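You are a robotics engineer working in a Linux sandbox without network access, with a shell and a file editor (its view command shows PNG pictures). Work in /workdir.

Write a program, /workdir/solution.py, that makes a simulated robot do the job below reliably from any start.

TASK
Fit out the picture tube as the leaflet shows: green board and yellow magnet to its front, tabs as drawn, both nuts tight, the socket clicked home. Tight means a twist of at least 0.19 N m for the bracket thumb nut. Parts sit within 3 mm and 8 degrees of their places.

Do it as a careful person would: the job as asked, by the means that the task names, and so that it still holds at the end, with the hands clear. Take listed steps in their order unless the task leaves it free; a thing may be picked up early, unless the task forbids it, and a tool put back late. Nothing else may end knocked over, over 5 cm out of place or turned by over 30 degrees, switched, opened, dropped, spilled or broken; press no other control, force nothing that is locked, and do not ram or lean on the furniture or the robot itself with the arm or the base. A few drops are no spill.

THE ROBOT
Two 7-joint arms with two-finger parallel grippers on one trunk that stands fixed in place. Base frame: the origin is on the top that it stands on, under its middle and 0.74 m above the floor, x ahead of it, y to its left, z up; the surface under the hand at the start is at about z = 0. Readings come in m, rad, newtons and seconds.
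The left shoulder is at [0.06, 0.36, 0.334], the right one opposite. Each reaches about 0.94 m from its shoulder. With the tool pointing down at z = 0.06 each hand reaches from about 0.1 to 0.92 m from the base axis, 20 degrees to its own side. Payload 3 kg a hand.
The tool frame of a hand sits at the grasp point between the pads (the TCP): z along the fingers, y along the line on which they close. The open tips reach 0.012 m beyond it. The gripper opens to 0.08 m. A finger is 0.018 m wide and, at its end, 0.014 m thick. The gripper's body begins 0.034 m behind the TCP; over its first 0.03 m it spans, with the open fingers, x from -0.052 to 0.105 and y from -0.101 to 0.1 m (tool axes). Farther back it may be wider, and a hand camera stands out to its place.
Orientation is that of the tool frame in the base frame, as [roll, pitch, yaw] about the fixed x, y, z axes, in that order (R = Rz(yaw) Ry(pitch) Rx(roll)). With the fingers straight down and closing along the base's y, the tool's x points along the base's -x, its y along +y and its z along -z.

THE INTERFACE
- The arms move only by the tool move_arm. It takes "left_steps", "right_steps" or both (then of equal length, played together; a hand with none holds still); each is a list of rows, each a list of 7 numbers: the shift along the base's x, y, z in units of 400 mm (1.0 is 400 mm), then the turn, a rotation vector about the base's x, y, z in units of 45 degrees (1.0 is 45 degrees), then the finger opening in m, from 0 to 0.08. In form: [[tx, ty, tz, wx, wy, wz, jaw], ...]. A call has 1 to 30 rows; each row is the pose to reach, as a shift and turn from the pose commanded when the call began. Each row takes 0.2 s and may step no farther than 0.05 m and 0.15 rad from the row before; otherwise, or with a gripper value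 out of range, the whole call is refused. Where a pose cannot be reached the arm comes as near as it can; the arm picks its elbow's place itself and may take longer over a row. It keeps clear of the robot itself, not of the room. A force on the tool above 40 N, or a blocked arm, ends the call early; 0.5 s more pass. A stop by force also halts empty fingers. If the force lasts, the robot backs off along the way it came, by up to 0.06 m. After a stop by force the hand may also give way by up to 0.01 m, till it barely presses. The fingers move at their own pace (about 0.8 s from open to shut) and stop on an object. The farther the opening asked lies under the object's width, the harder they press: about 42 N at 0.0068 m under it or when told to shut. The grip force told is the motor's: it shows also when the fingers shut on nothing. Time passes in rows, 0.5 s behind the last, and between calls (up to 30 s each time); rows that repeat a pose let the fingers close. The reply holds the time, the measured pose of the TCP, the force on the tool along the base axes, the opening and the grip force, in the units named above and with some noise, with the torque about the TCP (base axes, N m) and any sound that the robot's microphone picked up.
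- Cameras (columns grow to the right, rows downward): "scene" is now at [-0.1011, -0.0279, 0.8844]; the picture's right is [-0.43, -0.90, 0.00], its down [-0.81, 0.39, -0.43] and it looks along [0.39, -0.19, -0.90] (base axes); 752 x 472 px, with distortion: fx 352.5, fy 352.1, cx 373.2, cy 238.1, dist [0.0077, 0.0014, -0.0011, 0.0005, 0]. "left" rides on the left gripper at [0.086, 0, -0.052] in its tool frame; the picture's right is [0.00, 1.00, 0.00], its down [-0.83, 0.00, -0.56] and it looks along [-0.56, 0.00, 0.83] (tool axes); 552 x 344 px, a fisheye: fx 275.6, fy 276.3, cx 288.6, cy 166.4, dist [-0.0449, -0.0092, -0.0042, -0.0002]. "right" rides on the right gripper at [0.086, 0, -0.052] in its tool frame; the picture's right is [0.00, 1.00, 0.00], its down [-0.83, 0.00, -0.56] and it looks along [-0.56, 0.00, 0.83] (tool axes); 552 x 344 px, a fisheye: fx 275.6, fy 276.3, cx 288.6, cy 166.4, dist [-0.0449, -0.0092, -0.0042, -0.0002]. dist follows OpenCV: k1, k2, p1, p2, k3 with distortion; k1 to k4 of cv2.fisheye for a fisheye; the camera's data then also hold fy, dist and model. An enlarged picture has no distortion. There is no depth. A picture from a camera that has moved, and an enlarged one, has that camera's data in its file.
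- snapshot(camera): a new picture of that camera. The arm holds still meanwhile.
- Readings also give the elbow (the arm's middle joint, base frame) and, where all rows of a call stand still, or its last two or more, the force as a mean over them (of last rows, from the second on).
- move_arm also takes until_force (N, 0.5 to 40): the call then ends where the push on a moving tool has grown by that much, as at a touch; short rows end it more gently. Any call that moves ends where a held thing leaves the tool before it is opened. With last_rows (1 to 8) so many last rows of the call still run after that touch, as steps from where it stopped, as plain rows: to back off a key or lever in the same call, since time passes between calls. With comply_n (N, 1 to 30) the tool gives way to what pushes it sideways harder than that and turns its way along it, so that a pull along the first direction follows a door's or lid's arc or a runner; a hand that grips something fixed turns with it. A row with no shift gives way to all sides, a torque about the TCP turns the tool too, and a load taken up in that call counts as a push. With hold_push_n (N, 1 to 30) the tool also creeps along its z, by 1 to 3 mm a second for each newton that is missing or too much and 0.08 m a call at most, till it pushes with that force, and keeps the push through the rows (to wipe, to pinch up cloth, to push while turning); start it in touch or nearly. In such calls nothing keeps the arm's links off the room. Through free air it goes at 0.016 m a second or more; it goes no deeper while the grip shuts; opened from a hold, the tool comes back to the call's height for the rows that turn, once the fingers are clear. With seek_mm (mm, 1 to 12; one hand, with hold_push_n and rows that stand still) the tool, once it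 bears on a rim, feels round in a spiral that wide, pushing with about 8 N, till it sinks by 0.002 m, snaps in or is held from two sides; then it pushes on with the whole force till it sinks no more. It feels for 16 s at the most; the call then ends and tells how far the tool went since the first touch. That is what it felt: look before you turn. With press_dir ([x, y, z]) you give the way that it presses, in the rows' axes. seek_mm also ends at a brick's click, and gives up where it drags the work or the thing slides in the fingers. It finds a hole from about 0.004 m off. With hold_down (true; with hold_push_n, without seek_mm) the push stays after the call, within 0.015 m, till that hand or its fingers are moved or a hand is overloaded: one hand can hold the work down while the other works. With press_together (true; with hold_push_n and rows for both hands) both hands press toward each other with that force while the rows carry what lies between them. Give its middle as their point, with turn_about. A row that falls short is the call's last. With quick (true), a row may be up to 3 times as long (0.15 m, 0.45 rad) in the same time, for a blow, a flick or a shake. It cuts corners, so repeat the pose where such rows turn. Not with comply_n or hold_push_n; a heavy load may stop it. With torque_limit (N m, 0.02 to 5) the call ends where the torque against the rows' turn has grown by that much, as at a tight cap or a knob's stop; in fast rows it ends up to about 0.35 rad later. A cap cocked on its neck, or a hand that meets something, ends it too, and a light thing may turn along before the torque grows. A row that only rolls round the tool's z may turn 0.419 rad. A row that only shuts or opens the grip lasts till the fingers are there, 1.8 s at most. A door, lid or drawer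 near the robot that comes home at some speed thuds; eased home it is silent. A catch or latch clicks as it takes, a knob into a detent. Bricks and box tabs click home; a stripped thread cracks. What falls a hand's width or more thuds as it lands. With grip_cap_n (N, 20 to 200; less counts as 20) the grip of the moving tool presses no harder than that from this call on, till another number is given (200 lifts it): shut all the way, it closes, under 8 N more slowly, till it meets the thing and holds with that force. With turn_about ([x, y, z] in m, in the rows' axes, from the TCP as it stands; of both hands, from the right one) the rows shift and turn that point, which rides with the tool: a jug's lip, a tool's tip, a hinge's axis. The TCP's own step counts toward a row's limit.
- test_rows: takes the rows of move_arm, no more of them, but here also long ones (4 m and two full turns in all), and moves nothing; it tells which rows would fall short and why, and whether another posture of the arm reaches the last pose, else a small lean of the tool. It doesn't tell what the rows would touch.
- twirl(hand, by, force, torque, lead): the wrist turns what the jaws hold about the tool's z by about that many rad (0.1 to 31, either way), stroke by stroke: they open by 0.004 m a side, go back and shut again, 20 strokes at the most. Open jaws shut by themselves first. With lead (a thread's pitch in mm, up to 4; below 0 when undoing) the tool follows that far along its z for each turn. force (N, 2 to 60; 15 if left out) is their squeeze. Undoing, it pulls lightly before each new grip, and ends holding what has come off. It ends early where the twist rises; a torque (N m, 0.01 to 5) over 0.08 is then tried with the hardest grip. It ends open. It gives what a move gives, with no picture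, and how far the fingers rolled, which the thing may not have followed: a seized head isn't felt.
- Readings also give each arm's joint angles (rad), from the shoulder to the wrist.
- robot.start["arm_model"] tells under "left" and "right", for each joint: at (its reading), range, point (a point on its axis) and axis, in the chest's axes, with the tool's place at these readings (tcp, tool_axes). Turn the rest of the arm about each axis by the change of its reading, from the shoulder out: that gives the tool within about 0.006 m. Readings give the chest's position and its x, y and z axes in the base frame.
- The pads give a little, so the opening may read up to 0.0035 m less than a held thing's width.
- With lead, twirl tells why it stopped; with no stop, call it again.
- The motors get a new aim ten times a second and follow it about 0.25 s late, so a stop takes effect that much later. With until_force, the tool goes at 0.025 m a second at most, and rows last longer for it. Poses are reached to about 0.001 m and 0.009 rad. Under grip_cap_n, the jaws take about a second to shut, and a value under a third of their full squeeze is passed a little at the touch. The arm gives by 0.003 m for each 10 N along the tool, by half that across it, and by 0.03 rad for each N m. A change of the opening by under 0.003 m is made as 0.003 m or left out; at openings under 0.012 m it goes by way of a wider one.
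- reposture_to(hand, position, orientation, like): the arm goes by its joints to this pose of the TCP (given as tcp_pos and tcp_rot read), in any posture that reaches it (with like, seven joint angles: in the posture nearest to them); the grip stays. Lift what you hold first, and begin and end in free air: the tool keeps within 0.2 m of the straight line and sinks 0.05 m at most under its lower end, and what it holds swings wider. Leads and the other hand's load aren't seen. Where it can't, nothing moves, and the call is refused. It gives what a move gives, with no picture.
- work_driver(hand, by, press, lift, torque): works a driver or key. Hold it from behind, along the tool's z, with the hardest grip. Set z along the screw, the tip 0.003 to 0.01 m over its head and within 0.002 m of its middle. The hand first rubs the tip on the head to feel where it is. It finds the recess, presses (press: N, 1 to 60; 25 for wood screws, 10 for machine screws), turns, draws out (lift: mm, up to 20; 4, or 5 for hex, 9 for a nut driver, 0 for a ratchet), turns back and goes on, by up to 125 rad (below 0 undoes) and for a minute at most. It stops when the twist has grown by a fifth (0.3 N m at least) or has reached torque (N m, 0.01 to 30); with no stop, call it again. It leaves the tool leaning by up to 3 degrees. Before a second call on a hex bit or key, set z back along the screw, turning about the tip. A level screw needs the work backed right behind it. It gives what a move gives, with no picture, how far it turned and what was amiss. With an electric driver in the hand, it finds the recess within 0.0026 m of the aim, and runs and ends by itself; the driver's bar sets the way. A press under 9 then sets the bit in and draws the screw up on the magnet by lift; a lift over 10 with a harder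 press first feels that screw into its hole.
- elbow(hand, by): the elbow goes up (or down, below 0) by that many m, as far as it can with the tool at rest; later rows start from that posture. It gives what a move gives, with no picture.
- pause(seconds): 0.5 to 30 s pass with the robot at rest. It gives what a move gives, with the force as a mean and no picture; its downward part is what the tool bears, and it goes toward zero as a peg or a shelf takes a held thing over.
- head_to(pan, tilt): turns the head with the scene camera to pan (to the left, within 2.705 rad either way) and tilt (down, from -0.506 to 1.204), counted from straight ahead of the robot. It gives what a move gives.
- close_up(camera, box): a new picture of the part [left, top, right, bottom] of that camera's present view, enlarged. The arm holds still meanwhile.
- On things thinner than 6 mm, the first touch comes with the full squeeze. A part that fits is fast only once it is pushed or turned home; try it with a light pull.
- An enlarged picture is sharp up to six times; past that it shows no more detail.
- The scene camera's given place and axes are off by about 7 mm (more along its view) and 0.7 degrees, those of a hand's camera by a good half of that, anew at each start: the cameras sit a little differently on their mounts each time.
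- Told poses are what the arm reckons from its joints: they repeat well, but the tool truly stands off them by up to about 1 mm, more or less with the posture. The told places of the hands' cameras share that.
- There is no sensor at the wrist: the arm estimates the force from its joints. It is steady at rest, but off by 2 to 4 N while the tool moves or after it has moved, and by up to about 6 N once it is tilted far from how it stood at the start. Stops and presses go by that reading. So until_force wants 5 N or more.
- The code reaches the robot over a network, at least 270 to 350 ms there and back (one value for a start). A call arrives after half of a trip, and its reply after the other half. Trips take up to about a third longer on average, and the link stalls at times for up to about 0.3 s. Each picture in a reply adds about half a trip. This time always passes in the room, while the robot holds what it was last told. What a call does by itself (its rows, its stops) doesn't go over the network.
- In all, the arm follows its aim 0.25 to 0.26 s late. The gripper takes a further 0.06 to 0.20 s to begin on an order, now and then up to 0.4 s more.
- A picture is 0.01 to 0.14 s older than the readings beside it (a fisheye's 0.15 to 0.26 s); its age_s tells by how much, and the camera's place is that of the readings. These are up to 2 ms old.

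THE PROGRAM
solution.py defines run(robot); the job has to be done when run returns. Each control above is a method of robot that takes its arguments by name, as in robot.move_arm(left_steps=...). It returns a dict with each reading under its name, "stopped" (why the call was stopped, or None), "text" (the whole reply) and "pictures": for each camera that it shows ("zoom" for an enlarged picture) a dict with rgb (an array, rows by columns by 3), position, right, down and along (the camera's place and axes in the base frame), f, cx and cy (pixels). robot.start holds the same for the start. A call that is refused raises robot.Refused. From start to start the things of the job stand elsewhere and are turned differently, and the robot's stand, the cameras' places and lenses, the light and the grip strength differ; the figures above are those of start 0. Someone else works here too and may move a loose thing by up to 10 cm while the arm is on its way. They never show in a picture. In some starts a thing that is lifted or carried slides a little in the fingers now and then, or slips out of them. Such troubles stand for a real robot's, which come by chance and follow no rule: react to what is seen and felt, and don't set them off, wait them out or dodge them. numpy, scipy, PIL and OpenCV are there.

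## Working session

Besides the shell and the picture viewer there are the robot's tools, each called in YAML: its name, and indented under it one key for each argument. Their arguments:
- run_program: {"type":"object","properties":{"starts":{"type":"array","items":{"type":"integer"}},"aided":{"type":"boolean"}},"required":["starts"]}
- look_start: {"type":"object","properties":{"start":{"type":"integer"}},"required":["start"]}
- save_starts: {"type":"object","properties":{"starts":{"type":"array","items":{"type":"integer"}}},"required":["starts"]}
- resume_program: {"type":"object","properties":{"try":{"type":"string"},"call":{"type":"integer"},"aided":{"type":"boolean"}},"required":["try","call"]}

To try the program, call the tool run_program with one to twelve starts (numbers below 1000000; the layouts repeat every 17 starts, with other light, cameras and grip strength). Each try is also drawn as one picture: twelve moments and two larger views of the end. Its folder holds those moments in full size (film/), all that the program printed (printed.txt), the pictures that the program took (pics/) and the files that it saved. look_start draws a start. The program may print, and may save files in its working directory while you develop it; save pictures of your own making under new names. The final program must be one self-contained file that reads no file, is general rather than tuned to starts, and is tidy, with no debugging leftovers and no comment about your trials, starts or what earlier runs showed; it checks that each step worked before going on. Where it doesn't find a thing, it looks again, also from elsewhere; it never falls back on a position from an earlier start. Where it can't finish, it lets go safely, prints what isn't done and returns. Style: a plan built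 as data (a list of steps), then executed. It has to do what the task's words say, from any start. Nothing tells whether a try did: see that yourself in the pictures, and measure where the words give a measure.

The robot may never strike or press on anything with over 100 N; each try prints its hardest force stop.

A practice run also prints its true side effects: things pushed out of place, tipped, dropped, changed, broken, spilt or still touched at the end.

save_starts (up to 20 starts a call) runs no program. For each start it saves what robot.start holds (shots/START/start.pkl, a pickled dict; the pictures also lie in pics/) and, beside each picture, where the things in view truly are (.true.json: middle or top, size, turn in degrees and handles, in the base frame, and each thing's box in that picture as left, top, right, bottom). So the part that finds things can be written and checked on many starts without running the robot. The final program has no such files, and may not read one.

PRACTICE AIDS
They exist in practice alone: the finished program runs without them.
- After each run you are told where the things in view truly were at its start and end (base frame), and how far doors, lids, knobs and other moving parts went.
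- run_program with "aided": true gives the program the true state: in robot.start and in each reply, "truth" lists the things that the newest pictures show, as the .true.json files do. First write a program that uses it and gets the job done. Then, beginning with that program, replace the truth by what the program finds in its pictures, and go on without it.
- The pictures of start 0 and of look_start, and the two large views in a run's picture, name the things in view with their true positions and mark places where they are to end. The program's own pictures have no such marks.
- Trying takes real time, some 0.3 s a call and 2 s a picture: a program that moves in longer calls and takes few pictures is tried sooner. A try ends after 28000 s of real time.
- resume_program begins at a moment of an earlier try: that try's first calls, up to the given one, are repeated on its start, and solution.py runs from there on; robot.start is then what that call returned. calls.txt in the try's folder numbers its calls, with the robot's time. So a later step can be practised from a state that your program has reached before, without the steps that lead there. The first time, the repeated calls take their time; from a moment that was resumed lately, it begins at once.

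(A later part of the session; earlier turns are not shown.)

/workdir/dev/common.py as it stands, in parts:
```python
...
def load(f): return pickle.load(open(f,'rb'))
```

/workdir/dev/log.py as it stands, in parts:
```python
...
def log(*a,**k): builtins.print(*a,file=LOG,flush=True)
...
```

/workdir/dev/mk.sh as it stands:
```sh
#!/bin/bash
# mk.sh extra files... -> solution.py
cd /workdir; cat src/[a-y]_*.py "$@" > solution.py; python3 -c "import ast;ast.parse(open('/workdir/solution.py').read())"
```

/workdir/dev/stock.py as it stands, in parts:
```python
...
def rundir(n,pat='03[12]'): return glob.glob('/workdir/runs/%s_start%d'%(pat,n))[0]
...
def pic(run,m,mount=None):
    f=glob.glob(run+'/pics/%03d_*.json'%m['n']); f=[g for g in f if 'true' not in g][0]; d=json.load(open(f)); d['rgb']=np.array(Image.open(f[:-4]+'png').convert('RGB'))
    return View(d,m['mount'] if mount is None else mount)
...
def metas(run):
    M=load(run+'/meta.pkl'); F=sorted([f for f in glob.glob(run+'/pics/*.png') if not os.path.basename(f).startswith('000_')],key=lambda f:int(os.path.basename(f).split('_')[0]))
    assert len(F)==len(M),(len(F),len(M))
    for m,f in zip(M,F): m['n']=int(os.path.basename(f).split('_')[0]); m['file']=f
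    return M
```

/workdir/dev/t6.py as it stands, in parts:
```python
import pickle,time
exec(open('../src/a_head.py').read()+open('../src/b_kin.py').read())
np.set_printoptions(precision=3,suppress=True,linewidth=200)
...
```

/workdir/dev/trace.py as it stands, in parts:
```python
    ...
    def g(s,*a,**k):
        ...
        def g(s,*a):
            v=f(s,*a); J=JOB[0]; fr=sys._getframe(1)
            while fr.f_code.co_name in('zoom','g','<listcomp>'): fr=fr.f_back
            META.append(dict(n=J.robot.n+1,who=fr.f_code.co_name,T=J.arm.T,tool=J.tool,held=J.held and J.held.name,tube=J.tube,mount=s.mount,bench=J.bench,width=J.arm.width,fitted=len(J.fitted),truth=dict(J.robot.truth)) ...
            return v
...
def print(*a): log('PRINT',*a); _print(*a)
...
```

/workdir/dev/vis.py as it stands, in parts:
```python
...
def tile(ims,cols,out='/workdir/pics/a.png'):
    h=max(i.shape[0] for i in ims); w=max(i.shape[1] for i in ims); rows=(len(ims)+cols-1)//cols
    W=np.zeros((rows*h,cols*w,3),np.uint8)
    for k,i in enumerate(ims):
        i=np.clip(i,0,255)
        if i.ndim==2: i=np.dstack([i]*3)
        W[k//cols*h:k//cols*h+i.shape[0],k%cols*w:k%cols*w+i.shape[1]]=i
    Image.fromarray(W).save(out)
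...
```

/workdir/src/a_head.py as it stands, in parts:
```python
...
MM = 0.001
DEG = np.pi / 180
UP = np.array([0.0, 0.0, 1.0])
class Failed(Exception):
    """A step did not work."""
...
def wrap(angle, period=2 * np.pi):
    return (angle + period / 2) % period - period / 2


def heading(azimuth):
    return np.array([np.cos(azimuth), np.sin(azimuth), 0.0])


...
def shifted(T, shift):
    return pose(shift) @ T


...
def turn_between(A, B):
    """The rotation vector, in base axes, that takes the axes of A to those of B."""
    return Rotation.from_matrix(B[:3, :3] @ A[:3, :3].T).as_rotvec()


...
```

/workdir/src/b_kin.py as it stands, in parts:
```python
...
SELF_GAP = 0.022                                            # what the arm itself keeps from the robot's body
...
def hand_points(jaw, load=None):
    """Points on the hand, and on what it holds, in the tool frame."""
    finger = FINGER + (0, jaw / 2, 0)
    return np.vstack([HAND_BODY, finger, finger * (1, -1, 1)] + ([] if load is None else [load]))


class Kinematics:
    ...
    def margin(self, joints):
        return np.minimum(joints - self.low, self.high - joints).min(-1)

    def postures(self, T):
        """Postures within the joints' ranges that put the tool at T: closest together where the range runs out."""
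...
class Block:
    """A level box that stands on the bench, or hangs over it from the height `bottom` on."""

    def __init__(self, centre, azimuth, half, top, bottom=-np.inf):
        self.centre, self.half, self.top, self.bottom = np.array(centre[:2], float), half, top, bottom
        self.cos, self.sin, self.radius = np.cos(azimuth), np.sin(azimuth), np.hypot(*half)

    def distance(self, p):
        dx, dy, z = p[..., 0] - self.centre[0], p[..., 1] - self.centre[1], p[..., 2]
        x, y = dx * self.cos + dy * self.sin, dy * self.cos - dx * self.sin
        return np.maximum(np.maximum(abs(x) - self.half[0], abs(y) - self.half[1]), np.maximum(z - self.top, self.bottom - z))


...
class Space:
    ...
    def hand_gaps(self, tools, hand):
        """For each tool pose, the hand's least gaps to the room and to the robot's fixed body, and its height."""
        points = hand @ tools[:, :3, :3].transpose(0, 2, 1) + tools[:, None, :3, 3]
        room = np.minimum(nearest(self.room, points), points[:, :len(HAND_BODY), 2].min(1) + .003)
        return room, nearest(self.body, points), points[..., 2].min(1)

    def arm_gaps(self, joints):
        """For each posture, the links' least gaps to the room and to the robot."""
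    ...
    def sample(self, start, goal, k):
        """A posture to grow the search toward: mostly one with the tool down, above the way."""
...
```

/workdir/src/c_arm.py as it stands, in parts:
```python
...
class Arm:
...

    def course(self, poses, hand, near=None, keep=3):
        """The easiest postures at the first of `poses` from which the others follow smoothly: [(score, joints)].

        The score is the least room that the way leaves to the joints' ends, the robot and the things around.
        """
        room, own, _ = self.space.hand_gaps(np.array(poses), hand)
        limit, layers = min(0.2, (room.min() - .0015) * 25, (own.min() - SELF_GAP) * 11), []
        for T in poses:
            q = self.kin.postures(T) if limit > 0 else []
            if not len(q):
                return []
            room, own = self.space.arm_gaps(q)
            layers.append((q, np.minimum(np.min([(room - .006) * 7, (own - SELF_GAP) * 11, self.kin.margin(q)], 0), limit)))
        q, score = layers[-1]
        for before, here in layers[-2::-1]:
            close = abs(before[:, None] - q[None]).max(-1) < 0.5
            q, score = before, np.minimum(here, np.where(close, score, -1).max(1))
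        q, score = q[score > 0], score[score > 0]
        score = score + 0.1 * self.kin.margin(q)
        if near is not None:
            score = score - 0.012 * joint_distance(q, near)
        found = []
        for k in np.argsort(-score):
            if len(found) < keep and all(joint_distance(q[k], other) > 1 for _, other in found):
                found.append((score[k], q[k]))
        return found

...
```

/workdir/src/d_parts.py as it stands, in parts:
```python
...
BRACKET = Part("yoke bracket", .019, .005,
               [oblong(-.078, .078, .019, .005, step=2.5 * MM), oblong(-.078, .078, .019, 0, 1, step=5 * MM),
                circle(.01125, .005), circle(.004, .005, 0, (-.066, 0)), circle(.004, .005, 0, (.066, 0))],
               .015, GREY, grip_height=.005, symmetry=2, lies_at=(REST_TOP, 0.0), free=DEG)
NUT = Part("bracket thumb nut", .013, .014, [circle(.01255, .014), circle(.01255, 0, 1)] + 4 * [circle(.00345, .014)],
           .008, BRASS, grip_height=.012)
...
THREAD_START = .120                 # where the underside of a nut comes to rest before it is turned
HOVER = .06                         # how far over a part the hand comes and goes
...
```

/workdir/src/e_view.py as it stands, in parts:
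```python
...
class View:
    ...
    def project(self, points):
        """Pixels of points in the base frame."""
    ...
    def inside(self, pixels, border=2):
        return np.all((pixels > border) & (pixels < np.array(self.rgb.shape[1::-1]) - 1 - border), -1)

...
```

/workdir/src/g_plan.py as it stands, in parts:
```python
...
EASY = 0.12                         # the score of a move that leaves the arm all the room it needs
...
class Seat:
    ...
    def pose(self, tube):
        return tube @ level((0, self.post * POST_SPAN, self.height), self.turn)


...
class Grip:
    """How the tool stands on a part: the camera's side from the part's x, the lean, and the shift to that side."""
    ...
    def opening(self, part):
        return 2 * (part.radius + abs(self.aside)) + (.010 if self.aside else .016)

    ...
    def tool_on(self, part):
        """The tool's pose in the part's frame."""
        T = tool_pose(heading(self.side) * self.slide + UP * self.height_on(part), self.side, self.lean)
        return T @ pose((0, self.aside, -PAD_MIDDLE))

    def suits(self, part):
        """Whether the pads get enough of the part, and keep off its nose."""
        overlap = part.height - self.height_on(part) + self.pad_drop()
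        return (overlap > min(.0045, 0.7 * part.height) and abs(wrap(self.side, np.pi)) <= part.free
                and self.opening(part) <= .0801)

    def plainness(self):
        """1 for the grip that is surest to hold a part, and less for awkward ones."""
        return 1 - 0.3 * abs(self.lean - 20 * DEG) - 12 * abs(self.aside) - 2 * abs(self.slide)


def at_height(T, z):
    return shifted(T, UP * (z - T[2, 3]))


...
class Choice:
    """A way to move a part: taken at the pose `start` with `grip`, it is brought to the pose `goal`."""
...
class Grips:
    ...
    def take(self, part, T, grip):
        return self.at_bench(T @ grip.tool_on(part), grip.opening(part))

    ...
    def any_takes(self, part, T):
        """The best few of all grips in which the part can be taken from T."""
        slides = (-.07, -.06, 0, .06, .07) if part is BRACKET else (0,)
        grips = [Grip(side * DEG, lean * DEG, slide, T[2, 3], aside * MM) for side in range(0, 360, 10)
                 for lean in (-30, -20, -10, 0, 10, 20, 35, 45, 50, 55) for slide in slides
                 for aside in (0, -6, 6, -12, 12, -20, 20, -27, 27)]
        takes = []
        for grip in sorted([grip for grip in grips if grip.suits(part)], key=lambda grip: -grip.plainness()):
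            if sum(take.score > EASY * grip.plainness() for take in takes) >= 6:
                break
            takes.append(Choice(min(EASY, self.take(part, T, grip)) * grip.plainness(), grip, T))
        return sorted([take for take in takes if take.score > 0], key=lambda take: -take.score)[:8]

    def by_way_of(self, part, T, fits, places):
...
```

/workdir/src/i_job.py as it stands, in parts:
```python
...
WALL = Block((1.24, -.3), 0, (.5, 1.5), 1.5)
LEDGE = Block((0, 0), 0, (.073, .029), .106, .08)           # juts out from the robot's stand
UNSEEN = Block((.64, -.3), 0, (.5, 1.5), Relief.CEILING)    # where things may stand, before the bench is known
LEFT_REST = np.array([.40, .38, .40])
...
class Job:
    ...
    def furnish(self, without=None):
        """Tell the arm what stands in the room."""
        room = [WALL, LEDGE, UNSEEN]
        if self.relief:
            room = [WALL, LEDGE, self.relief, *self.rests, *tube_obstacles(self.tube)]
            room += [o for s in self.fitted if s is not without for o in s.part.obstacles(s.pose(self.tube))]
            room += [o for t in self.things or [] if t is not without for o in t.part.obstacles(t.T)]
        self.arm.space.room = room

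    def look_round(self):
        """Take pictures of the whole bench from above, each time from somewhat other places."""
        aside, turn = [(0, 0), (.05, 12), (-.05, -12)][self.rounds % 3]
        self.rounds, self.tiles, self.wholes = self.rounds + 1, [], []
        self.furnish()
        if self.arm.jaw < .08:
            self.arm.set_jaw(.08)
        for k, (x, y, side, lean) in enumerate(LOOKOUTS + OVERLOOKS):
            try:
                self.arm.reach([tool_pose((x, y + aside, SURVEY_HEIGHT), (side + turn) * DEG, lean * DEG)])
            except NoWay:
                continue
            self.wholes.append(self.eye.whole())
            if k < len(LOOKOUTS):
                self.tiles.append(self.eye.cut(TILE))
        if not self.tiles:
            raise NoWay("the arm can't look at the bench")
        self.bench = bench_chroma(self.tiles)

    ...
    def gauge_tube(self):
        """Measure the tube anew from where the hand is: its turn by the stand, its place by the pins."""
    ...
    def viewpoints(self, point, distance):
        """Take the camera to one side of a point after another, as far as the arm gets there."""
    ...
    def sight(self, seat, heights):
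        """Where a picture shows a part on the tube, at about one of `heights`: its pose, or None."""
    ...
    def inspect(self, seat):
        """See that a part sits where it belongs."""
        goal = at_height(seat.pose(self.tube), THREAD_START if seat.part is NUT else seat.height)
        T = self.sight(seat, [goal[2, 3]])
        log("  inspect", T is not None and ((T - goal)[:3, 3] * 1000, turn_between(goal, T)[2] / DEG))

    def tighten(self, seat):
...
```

```bash
cd /workdir; ls shots | head -40; ls shots/1 shots/1/pics; ls pics; cat dev/stock.py dev/vis.py; cat dev/w8.py dev/w1.py
```

```text
0
1
10
11
12
13
14
15
16
2
3
4
5
6
7
8
9
shots/1:
pics
start.pkl

shots/1/pics:
000_left.json
000_left.png
000_left.true.json
000_right.json
000_right.png
000_right.true.json
000_scene.json
000_scene.png
000_scene.true.json
a.png
b.png
m0.png
m1.png
exec(open('/workdir/dev/vis.py').read())
def rundir(n,pat='03[12]'): return glob.glob('/workdir/runs/%s_start%d'%(pat,n))[0]
def stocked(n):
    run=rundir(n); J=Job(Fake(n%17)); S=load(sorted(glob.glob(run+'/stock*.pkl'))[-1]); J.tube=S['tube']; J.eye.mount=S['mount']
    J.things=[Thing(PARTS[k],T) for k,T in S['things']]; J.rests=[Block(c,a,REST_HALF,REST_TOP) for c,a in S['rests']]
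    R=J.relief=Relief.__new__(Relief); R.heights=S['heights']; R.field=None
    xs,ys,R.zs=(np.arange(a,b,R.STEP) for a,b in zip(R.LOW,R.HIGH)); R.floor=np.stack(np.meshgrid(xs,ys,[0],indexing='ij'),-1)[:,:,0]
    R.centre,R.radius,R.top=(R.LOW+R.HIGH)[:2]/2,1,R.CEILING+.02
    J.truth=S['truth']; J.run=run
    return J
def pic(run,m,mount=None):
    f=glob.glob(run+'/pics/%03d_*.json'%m['n']); f=[g for g in f if 'true' not in g][0]; d=json.load(open(f)); d['rgb']=np.array(Image.open(f[:-4]+'png').convert('RGB'))
    return View(d,m['mount'] if mount is None else mount)
def mapim(J,k=4):
    R=J.relief; im=cv2.applyColorMap(np.uint8(np.clip(R.heights/0.29*255,0,255)),cv2.COLORMAP_TURBO)[...,::-1]*(R.heights[...,None]>0)
    J.furnish()
    for o in J.arm.space.room[2:]+J.arm.space.body[:3]+J.arm.space.body[4:]: im[o.distance(R.floor-UP)<0]=200
    return cv2.resize(im[::-1,::-1][:,40:-20].copy(),None,fx=k,fy=k,interpolation=cv2.INTER_NEAREST)
def why(J,tools,jaw):
    S=J.arm.space; hand=hand_points(jaw); full=S.room; out=[]; S.room=[]; base=S.hand_gaps(np.array(tools),hand)[0].min()
    for o in full:
        S.room=[o]; g=S.hand_gaps(np.array(tools),hand)[0].min()
        if g<0.008 and g<base-1e-6: out.append('%s@%s %.1f'%(type(o).__name__,np.round(o.centre,2),g*1000))
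    S.room=full; own=S.hand_gaps(np.array(tools),hand)[1].min()
    arm=[]
    for T in tools:
        q=J.arm.kin.postures(T)
        if not len(q): arm.append('unreach'); continue
        r,o=S.arm_gaps(q); m=J.arm.kin.margin(q); sc=np.min([(r-.006)*7,(o-SELF_GAP)*11,m],0); k=sc.argmax(); arm.append('r%.0f o%.0f m%.2f'%(r[k]*1000,o[k]*1000,m[k]))
    return 'own %.0f | %s | %s'%(own*1000,'; '.join(out),'; '.join(arm))
def soft(J,tools,jaw):
    S=J.arm.space; r,o,_=S.hand_gaps(np.array(tools),hand_points(jaw)); sc=min((r.min()-.0015)*25,(o.min()-SELF_GAP)*11)
    if sc<-.25: return sc
    for T in tools:
        q=J.arm.kin.postures(T)
        if not len(q): return -1
        r,o=S.arm_gaps(q); sc=min(sc,np.min([(r-.006)*7,(o-SELF_GAP)*11,J.arm.kin.margin(q)],0).max())
    return sc
def upto(n,name,near):
    J=stocked(n); th=min([t for t in J.things if name in t.part.name],key=lambda t:np.linalg.norm(t.T[:2,3]-near))
    k=[s.part for s in SEATS].index(th.part)+(th.part is NUT); J.fitted=SEATS[:k]; J.things=[t for t in J.things if t.part not in [s.part for s in J.fitted]]; J.furnish(without=th)
    return J,th
def metas(run):
    M=load(run+'/meta.pkl'); F=sorted([f for f in glob.glob(run+'/pics/*.png') if not os.path.basename(f).startswith('000_')],key=lambda f:int(os.path.basename(f).split('_')[0]))
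    assert len(F)==len(M),(len(F),len(M))
    for m,f in zip(M,F): m['n']=int(os.path.basename(f).split('_')[0]); m['file']=f
    return M
exec(open('/workdir/dev/common.py').read())
from PIL import Image
RUNS=sorted(glob.glob('/workdir/runs/029_start*')+glob.glob('/workdir/runs/030_start*'),key=lambda r:int(r.split('start')[1]))
RUNS=[r for r in RUNS if os.path.exists(r+'/truth.pkl')]
def tile(ims,cols,out='/workdir/pics/a.png'):
    h=max(i.shape[0] for i in ims); w=max(i.shape[1] for i in ims); rows=(len(ims)+cols-1)//cols
    W=np.zeros((rows*h,cols*w,3),np.uint8)
    for k,i in enumerate(ims):
        i=np.clip(i,0,255)
        if i.ndim==2: i=np.dstack([i]*3)
        W[k//cols*h:k//cols*h+i.shape[0],k%cols*w:k%cols*w+i.shape[1]]=i
    Image.fromarray(W).save(out)
def rectify(v,T,half,n=540,grid=0.005,gamma=1):
    g=plane(np.zeros(3),half,2*half/n)[:n,:n]; im=sample(v.rgb,v.project(apply(T,g)))[::-1].copy()
    im=255*(im/255)**gamma
    if grid:
        o=im.copy(); c=np.ceil(n/2)
        for k in range(-int(half/grid),int(half/grid)+1):
            i=int(round(k*grid*n/2/half+c)); col=(255,255,0) if k==0 else (0,255,255)
            cv2.line(o,(i,0),(i,n),col,1); cv2.line(o,(0,n-1-i),(n,n-1-i),col,1)
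        im=0.8*im+0.2*o
    return im
def overlay(v,edges,T,size=420,crop=1.25,text='',gamma=0.8):
    p=apply(T,edges[:,0]); u=v.project(p); s=v.T[:3,3]-p; ok=(s*(edges[:,2]@T[:3,:3].T)).sum(1)>0.1*np.linalg.norm(s,axis=1)
    c=(u.min(0)+u.max(0))/2; h=(u.max(0)-u.min(0)).max()/2*crop; k=size/2/h
    im=cv2.warpAffine(v.rgb,np.array([[k,0,size/2-k*c[0]],[0,k,size/2-k*c[1]]]),(size,size),flags=cv2.INTER_CUBIC)
    im=(255*(np.clip(im,0,255)/255)**gamma).astype(np.uint8)
    for q in ((u[ok]-c)*k+size/2): cv2.circle(im,tuple(np.rint(q*16).astype(int)),12,(0,255,255),-1,cv2.LINE_AA,4)
    cv2.putText(im,text,(3,14),0,0.45,(255,255,0),1)
    return im
exec(open('/workdir/dev/stock.py').read())
from scipy.optimize import minimize
CASES={'A':(8,'nut',(.153,-.422)),'B':(5,'yoke',(.128,-.475)),'C':(6,'yoke',(.118,-.239)),'D':(6,'red',(.091,-.479)),'F':(5,'cushion',(.082,.005))}
def setup(c,bare):
    n,name,near=CASES[c]
    if not bare: return upto(n,name,near)
    J=stocked(n); th=min([t for t in J.things if name in t.part.name],key=lambda t:np.linalg.norm(t.T[:2,3]-near)); J.furnish(without=th); return J,th
if __name__=='__main__':
  for c in sys.argv[1]:
    for bare in (0,1):
        J,th=setup(c,bare); part=th.part
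        def tools(x):
            g=Grip(x[0]*DEG,x[1]*DEG,x[2]*MM,0,x[3]*MM); T=th.T@g.tool_on(part)
            return g,[shifted(T,UP*h) for h in (0,.03,.06)]
        def f(x):
            g,t=tools(x); return soft(J,t,g.opening(part)) if g.suits(part) else -9
        res=sorted([(f(x),x) for x in [(s,l,sl,a) for s in range(0,360,10) for l in (-30,-20,-10,0,15,30,45,55) for sl in (-6,6) for a in (0,-10,10,-25,25)]],reverse=True)
        seen=[]
        for sc,x in res:
            if len(seen)<2 and all(abs(wrap((x[0]-y[0])*DEG))>.8 for y in seen):
                seen.append(x); x=np.array(x,float); rng=np.random.default_rng(0)
                for k in range(150):
                    y=x+rng.normal(0,1,4)*(4,3,1,3)*(1 if k<80 else .4); y[2]=np.clip(y[2],-6,6); v=f(y)
                    if v>sc: sc,x=v,y
                g,t=tools(x); print(c,bare,'%.3f'%sc,np.round(x),'az %.0f'%(azimuth_of(t[0][:3,0])/DEG),why(J,t,g.opening(part)),flush=True)
exec(open('/workdir/dev/stock.py').read())
def fm(c): return '%.3f'%c.score+(' s%.0f l%.0f sl%.0f a%.0f'%(c.grip.side/DEG,c.grip.lean/DEG,c.grip.slide/MM,c.grip.aside/MM) if c.grip else '')
for n in map(int,sys.argv[1:]):
    J=stocked(n); t0=time.time(); k=0
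    for seat in SEATS:
        part=seat.part; t=time.time()
        direct,detour,thing=max([(*J.ways(seat,th),th) for th in J.things if th.part is part],key=lambda w:max(w[0].score,.3*w[1].score))
        k+=direct.score<=.6*detour.score
        if max(direct.score,detour.score)<.06 or (part is BRACKET and detour.score): print('%d %-10s %s direct %s detour %s %.0fs'%(n,part.name[-10:],thing.T[:2,3],fm(direct),fm(detour),time.time()-t))
        J.things.remove(thing); J.fitted.append(seat)
    print(n,'detours',k,'%.0fs'%(time.time()-t0),end='; ')
```

```bash
cd /workdir; ls runs | tail -40; python3 -c "
import json
d=json.load(open('shots/1/pics/000_scene.true.json'))
for t in (d if isinstance(d,list) else d['things']): print(t)
"
```

```text
030_start26
030_start27
030_start28
030_start29
030_start30
030_start31
030_start33
031_start0
031_start1
031_start2
031_start3
031_start4
031_start5
031_start6
031_start7
031_start8
032_start10
032_start11
032_start12
032_start13
032_start14
032_start15
032_start16
032_start9
033_start10
033_start13
033_start15
034_start1
034_start10
034_start13
034_start15
034_start16
034_start4
035_start1
036_start1
037_start1
038_start1
039_start1
040_start4
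041_start15
{'name': 'rubber cushion ring', 'centre': [0.097, -0.021, 0.004], 'size': [0.042, 0.042, 0.008], 'yaw': -6.0, 'tilt': 0, 'foot_top_z': [0.0, 0.008], 'box': [304, 306, 321, 319]}
{'name': 'deflection yoke', 'centre': [0.066, -0.154, 0.016], 'size': [0.054, 0.055, 0.032], 'yaw': -62.0, 'tilt': 0, 'foot_top_z': [0.0, 0.032], 'box': [351, 278, 373, 300]}
{'name': 'yoke bracket', 'centre': [0.271, -0.389, 0.017], 'size': [0.156, 0.038, 0.005], 'yaw': -8.0, 'tilt': 0, 'foot_top_z': [0.014, 0.019], 'box': [357, 158, 384, 195]}
{'name': 'red centring ring', 'centre': [0.344, -0.07, 0.004], 'size': [0.034, 0.048, 0.008], 'yaw': 168.0, 'tilt': 0, 'foot_top_z': [0.0, 0.008], 'box': [262, 225, 280, 238]}
{'name': 'blue centring ring', 'centre': [0.155, -0.15, 0.004], 'size': [0.034, 0.048, 0.008], 'yaw': -177.0, 'tilt': 0, 'foot_top_z': [0.0, 0.008], 'box': [330, 257, 347, 273]}
{'name': 'focus magnet', 'centre': [0.214, -0.097, 0.007], 'size': [0.045, 0.045, 0.014], 'yaw': -96.0, 'tilt': 0, 'foot_top_z': [0.0, 0.014], 'box': [299, 252, 317, 269]}
{'name': 'ion trap', 'centre': [0.288, 0.028, 0.005], 'size': [0.029, 0.04, 0.01], 'yaw': -23.0, 'tilt': 0, 'foot_top_z': [0.0, 0.01], 'box': [243, 265, 260, 278]}
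{'name': 'bracket thumb nut', 'centre': [0.179, -0.461, 0.007], 'size': [0.026, 0.026, 0.014], 'yaw': -74.0, 'tilt': 0, 'foot_top_z': [0.0, 0.014]}
{'name': 'bracket thumb nut', 'centre': [0.286, -0.461, 0.007], 'size': [0.026, 0.026, 0.014], 'yaw': -102.0, 'tilt': 0, 'foot_top_z': [0.0, 0.014], 'box': [388, 160, 397, 170]}
{'name': 'neck socket', 'centre': [0.378, -0.471, 0.009], 'size': [0.026, 0.026, 0.018], 'yaw': -89.0, 'tilt': 0, 'foot_top_z': [0.0, 0.018], 'box': [370, 138, 379, 149]}
{'name': 'bracket rest', 'centre': [0.271, -0.389, 0.007], 'size': [0.044, 0.09, 0.014], 'yaw': -98.0, 'tilt': 0, 'foot_top_z': [0.0, 0.014], 'box': [363, 169, 381, 199]}
{'name': 'picture tube', 'centre': [0.257, -0.25, 0.086], 'size': [0.16, 0.116, 0.172], 'yaw': -90.0, 'tilt': 0, 'foot_top_z': [0.0, 0.172], 'box': [307, 177, 378, 248]}
{'name': 'tall glass tube', 'centre': [0.229, -0.548, 0.053], 'size': [0.034, 0.034, 0.1], 'yaw': -90.0, 'tilt': 0, 'foot_top_z': [0.003, 0.103], 'box': [424, 136, 439, 150]}
{'name': 'picture tube leaflet', 'centre': [0.55, -0.211, 0.133], 'size': [0.42, 0.193, 0.265], 'yaw': -101.0, 'tilt': 0, 'foot_top_z': [0.0, 0.265], 'box': [144, 44, 347, 212]}
{'name': 'yellow coil can', 'centre': [0.177, -0.548, 0.037], 'size': [0.022, 0.022, 0.06], 'yaw': -90.0, 'tilt': 0, 'foot_top_z': [0.007, 0.067]}
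{'name': 'black metal tube', 'centre': [0.229, -0.598, 0.036], 'size': [0.031, 0.031, 0.066], 'yaw': -90.0, 'tilt': 0, 'foot_top_z': [0.003, 0.069], 'box': [439, 135, 447, 142]}
```

```bash
cd /workdir; cat dev/common.py; ls runs/031_start2 runs/031_start2/pics | head -80
```

```text
import pickle,time,json,sys,os,glob
exec(''.join(open(f).read() for f in sorted(glob.glob('/workdir/src/[a-y]_*.py'))))
np.set_printoptions(precision=3,suppress=True,linewidth=200)
PARTS={p.name:p for p in (CUSHION,YOKE,BRACKET,NUT,RED,BLUE,MAGNET,TRAP,SOCKET)}
class Fake:
    class Refused(Exception): pass
    def __init__(s,n): s.start=pickle.load(open(f'/workdir/shots/{n}/start.pkl','rb'))
def part_pose(t):
    p=PARTS[t['name']]; az=(t['yaw']-(0 if p is BRACKET else 90))*DEG
    c=np.array(t['centre'],float); c[2]=t['foot_top_z'][0] if 'foot_top_z' in t else p.lies_at[0]
    if p.nose: c-=heading(az)*(p.nose.reach-max(p.radius,p.foot))/2
    return level(c,az)
def truth(n):
    T={}
    for c in ['scene','right','left']:
        for t in json.load(open(f'/workdir/shots/{n}/pics/000_{c}.true.json'))['things']: T[(t['name'],tuple(t['centre']))]=t
    return list(T.values())
TY={0:-.4,1:-.25,2:-.45,3:-.4,4:-.25,5:-.35,6:-.4,7:-.35,8:-.35,9:-.35,10:-.4,11:-.35,12:-.35,13:-.45,14:-.35,15:-.45,16:-.35}
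def fixed_room(things,ty):
    room=[Block((0.125,ty-0.323),0,(0.135,0.055),0.105),Block((0.15,ty-0.6),0,(0.1,0.2),0.11),Block((0.414,ty-0.565),0,(0.097,0.21),0.265,0.5)]
    for t in things:
        if t['name']=='picture tube leaflet': room.append(Block(t['centre'],(t['yaw']+90)*DEG,(0.097,0.21),0.265,0.5))
        if t['name']=='bracket rest': room.append(Block(t['centre'],t['yaw']*DEG,(0.022,0.045),0.014))
    return room
def all_truth(n):
    """things of a layout"""
    return truth(n)
def load(f): return pickle.load(open(f,'rb'))
runs/031_start2:
calls.txt
film
film.png
log.txt
meta.pkl
pics
printed.txt
solution.py
stock1.pkl

runs/031_start2/pics:
000_left.json
000_left.png
000_right.json
000_right.png
000_scene.json
000_scene.png
005_right.json
005_right.png
006_zoom.json
006_zoom.png
008_right.json
008_right.png
009_zoom.json
009_zoom.png
012_right.json
012_right.png
013_zoom.json
013_zoom.png
015_right.json
015_right.png
016_zoom.json
016_zoom.png
019_right.json
019_right.png
020_zoom.json
020_zoom.png
026_right.json
026_right.png
027_zoom.json
027_zoom.png
030_right.json
030_right.png
031_zoom.json
031_zoom.png
034_right.json
034_right.png
036_right.json
036_right.png
039_right.json
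039_right.png
043_right.json
043_right.png
047_zoom.json
047_zoom.png
049_zoom.json
049_zoom.png
054_zoom.json
054_zoom.png
```

```bash
cd /workdir; cat > dev/l1.py <<'E'
exec(open('/workdir/dev/stock.py').read())
ims=[]
for n in map(int,sys.argv[1:]):
    run=rundir(n); M=metas(run); S=load(sorted(glob.glob(run+'/stock*.pkl'))[-1]); t=S['truth']['picture tube leaflet']
    c=np.array(t['centre']); az=(t['yaw']+90)*DEG; back=heading(az); right=heading(az-np.pi/2)
    up=back*np.sin(25*DEG)+UP*np.cos(25*DEG)
    u,v=np.meshgrid(np.linspace(-.22,.22,640),np.linspace(.16,-.16,460)); P=c+u[...,None]*right+v[...,None]*up-back*.02
    best=None
    for m in M:
        if m['who']!='look_round': continue
        V=pic(run,m,S['mount']); px=V.project(P[::10,::10]); s=V.inside(px).mean()**3*np.ptp(px[...,1])*np.ptp(px[...,0])
        if best is None or s>best[0]: best=(s,V)
    ims.append(sample(best[1].rgb,best[1].project(P)))
tile(ims,3)
E
OMP_NUM_THREADS=1 python3 dev/l1.py 0 2 5 8 11 14
```

```text
(no output)
```

View /workdir/pics/a.png

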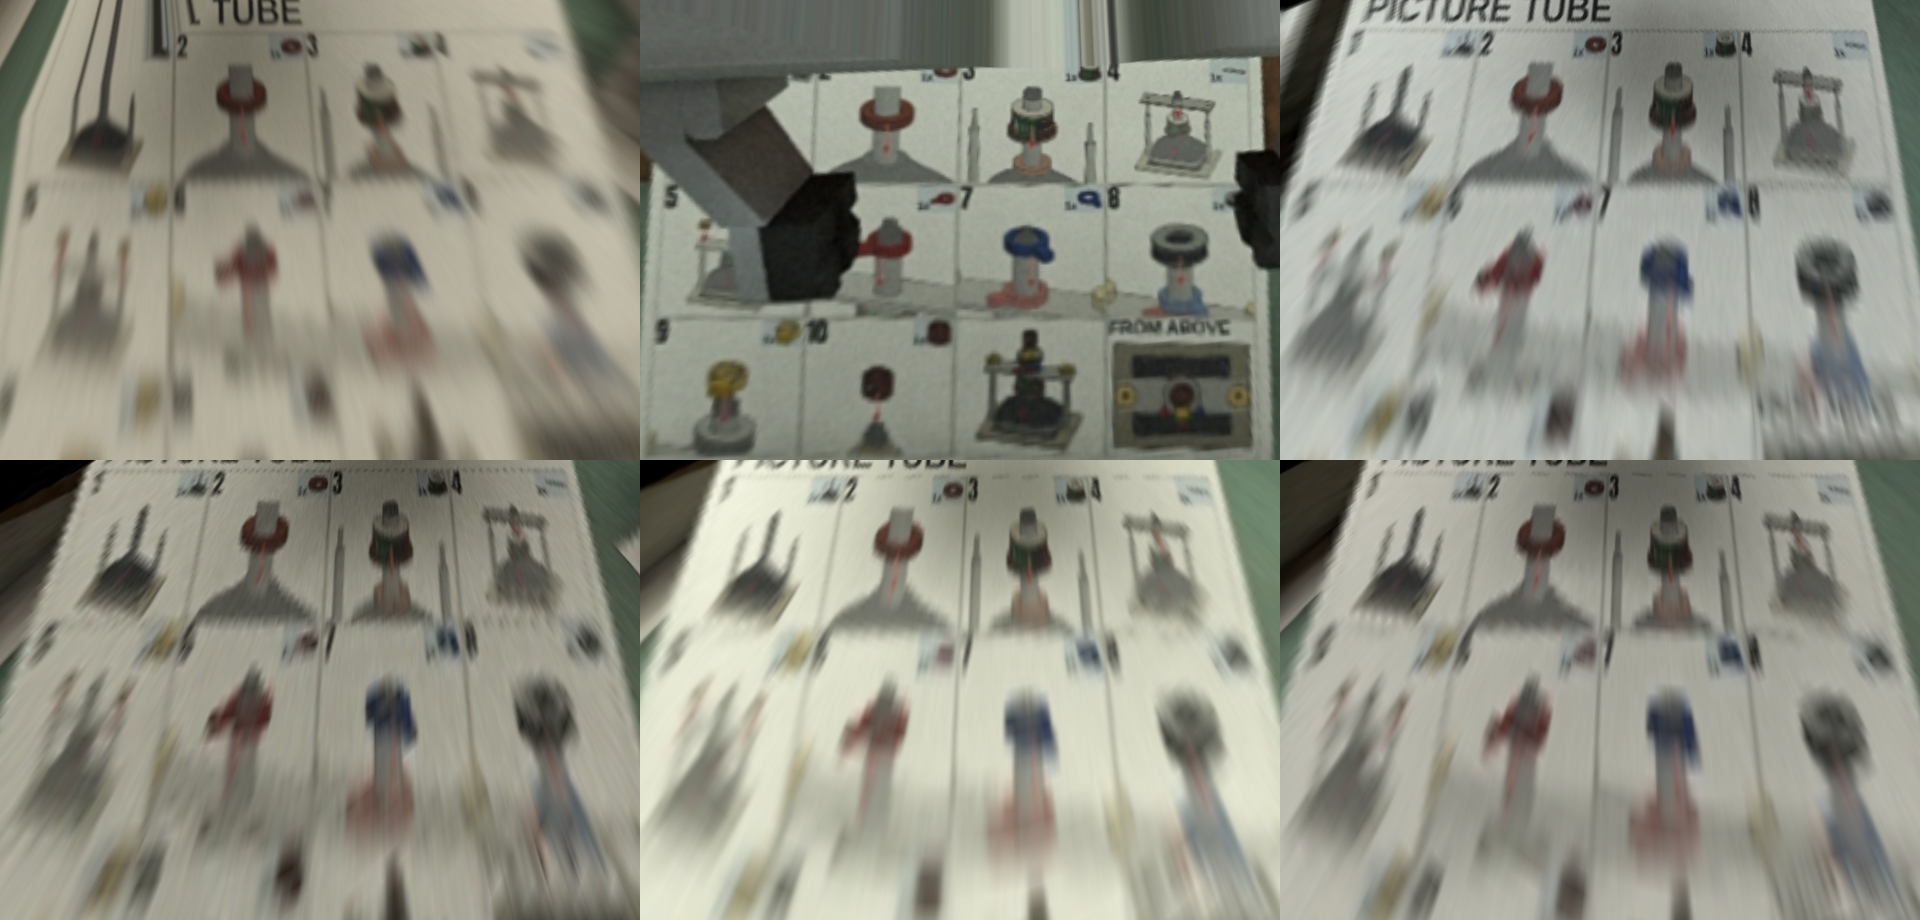

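```bash
cd /workdir; cp -r src /tmp/src_bak1; python3 - <<'E'
import re
def sub(f,a,b):
    s=open(f).read(); assert s.count(a)==1,(f,a,s.count(a)); open(f,'w').write(s.replace(a,b))
sub('src/i_job.py','''LEDGE = Block((0, 0), 0, (.073, .029), .106, .08)           # juts out from the robot's stand\n''','')
sub('src/i_job.py','[WALL, LEDGE, UNSEEN]','[WALL, UNSEEN]')
sub('src/i_job.py','[WALL, LEDGE, self','[WALL, self')
sub('src/b_kin.py','''    """A level box that stands on the bench, or hangs over it from the height `bottom` on."""

    def __init__(self, centre, azimuth, half, top, bottom=-np.inf):
        self.centre, self.half, self.top, self.bottom = np.array(centre[:2], float), half, top, bottom
''','''    """A level box that stands on the bench."""

    def __init__(self, centre, azimuth, half, top):
        self.centre, self.half, self.top = np.array(centre[:2], float), half, top
''')
sub('src/b_kin.py','np.maximum(z - self.top, self.bottom - z))','z - self.top)')
sub('src/c_arm.py','''    def course(self, poses, hand, near=None, keep=3):
        """The easiest postures at the first of `poses` from which the others follow smoothly: [(score, joints)].

        The score is the least room that the way leaves to the joints' ends, the robot and the things around.
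        """
        room, own, _ = self.space.hand_gaps(np.array(poses), hand)
        limit, layers = min(0.2, (room.min() - .0015) * 25, (own.min() - SELF_GAP) * 11), []
        for T in poses:
            q = self.kin.postures(T) if limit > 0 else []
            if not len(q):
                return []
            room, own = self.space.arm_gaps(q)
            layers.append((q, np.minimum(np.min([(room - .006) * 7, (own - SELF_GAP) * 11, self.kin.margin(q)], 0), limit)))
        q, score = layers[-1]
''','''    def ratings(self, poses, hand, least=0.0):
        """For each of `poses`, its postures and their scores; nothing if the hand alone scores under `least`.

        A score is the least room that is left to the joints' ends, the robot and the things around.
        """
        room, own, _ = self.space.hand_gaps(np.array(poses), hand)
        limit, layers = min(0.2, (room.min() - .0015) * 25, (own.min() - SELF_GAP) * 11), []
        for T in poses:
            q = self.kin.postures(T) if limit > least else []
            if not len(q):
                return []
            room, own = self.space.arm_gaps(q)
            score = np.min([(room - .006) * 7, (own - SELF_GAP) * 11, self.kin.margin(q)], 0)
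            layers.append((q, np.minimum(score, limit)))
        return layers

    def course(self, poses, hand, near=None, keep=3):
        """The easiest postures at the first of `poses` from which the others follow smoothly: [(score, joints)]."""
        layers = self.ratings(poses, hand)
        if not layers:
            return []
        q, score = layers[-1]
''')
sub('src/g_plan.py','''        takes = []
        for grip in sorted([grip for grip in grips if grip.suits(part)], key=lambda grip: -grip.plainness()):
            if sum(take.score > EASY * grip.plainness() for take in takes) >= 6:
                break
            takes.append(Choice(min(EASY, self.take(part, T, grip)) * grip.plainness(), grip, T))
        return sorted([take for take in takes if take.score > 0], key=lambda take: -take.score)[:8]
''','''        rated = []
        for grip in sorted([grip for grip in grips if grip.suits(part)], key=lambda grip: -grip.plainness()):
            if sum(score > EASY * grip.plainness() for score, _ in rated) >= 8:
                break
            rated.append((self.leeway(part, T, grip, -0.25), grip))
        best = []
        for _, grip in sorted(rated, key=lambda r: -r[0]):
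            if len(best) < 8 and all(abs(wrap(grip.side - g.side)) + abs(grip.lean - g.lean) > 0.3 for g in best):
                best.append(grip)
        best[:3] = [self.improved(part, T, grip) for grip in best[:3]]
        takes = [Choice(min(EASY, self.take(part, T, grip)) * grip.plainness(), grip, T) for grip in best]
        return sorted([take for take in takes if take.score > 0], key=lambda take: -take.score)

    def leeway(self, part, T, grip, least):
        """A rough score for taking a part; below 0 and down to `least`, it tells how much room is missing."""
        tools = [shifted(T @ grip.tool_on(part), UP * height) for height in (0, HOVER)]
        layers = self.arm.ratings(tools, hand_points(grip.opening(part)), least)
        score = min([scores.max() for _, scores in layers], default=least)
        return min(score, min(score, EASY) * grip.plainness())

    def improved(self, part, T, grip):
        """A grip near `grip` that leaves the arm more room, found by small random changes."""
        best, slide = self.leeway(part, T, grip, -0.25), grip.slide
        for size in np.linspace(1, 0.3, 200 if best < 0.7 * EASY else 0):
            change = self.arm.space.random.normal(0, size, 4) * (4 * DEG * (part is not BRACKET), 3 * DEG, MM, 3 * MM)
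            other = Grip(grip.side + change[0], np.clip(grip.lean + change[1], -35 * DEG, 58 * DEG),
                         np.clip(grip.slide + change[2], slide - .006, slide + .006), grip.floor, grip.aside + change[3])
            score = self.leeway(part, T, other, min(best, 0)) if other.suits(part) else best
            if score > best:
                best, grip = score, other
        return grip
''')
sub('src/i_job.py','''        """See that a part sits where it belongs."""
        goal = at_height(seat.pose(self.tube), THREAD_START if seat.part is NUT else seat.height)
        T = self.sight(seat, [goal[2, 3]])
        log("  inspect", T is not None and ((T - goal)[:3, 3] * 1000, turn_between(goal, T)[2] / DEG))
''','''        """See that a part sits where it belongs: from where the hand is, and if need be from elsewhere."""
        height = THREAD_START if seat.part is NUT else seat.height
        self.furnish()
        for elsewhere in chain([False], self.viewpoints(at_height(seat.pose(self.tube), height)[:3, 3], .17)):
            if elsewhere:
                self.gauge_tube()
            T = self.sight(seat, [height])
            if T is not None and abs(T[2, 3] - height) < .003 and abs(turn_between(seat.pose(self.tube), T)[2]) < 6 * DEG:
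                return
        raise Failed(f"the {seat.part.name} doesn't sit as it should")
''')
sub('src/i_job.py','''            except NoWay:
                continue
            yield
''','''            except NoWay:
                continue
            yield True
''')
E
sed -i 's/,0.265,0.5)/,0.265)/g' dev/common.py
(OMP_NUM_THREADS=1 timeout 550 python3 dev/w1.py 5 8 1 > /tmp/a.txt &  OMP_NUM_THREADS=1 timeout 550 python3 dev/w1.py 6 16 2 > /tmp/b.txt; wait); cat /tmp/a.txt /tmp/b.txt
```

```text
5 ke bracket [ 0.357 -0.484] direct 0.000 detour 0.081 s0 l20 sl60 a0 7s
5 detours 5 38s; 8 ke bracket [ 0.312 -0.474] direct 0.026 s0 l30 sl-60 a0 detour 0.064 s0 l20 sl-70 a0 6s
8  thumb nut [ 0.153 -0.422] direct 0.000 detour 0.000 8s
8 detours 3 32s; 1 detours 2 54s; 6 ke bracket [ 0.306 -0.526] direct 0.000 detour 0.098 s180 l20 sl60 a0 4s
6 detours 5 37s; 16 detours 1 12s; 2  thumb nut [ 0.365 -0.535] direct 0.051 s0 l25 sl0 a0 detour 0.000 1s
2 tring ring [ 0.265 -0.219] direct 0.056 s-7 l45 sl0 a0 detour 0.000 1s
2 detours 2 21s; 
```

```bash
cd /workdir; python3 - <<'E'
def sub(f,a,b):
    s=open(f).read(); assert s.count(a)==1,(f,a,s.count(a)); open(f,'w').write(s.replace(a,b))
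sub('src/g_plan.py','''all(abs(wrap(grip.side - g.side)) + abs(grip.lean - g.lean) > 0.3 for g in best):''','''not any(grip.resembles(other) for other in best):''')
sub('src/g_plan.py','''    def plainness(self):''','''    def resembles(self, other):
        return abs(wrap(self.side - other.side)) + abs(self.lean - other.lean) + 10 * abs(self.slide - other.slide) < 0.3

    def plainness(self):''')
E
dev/mk.sh dev/log.py dev/trace.py
```

```text
(no output)
```

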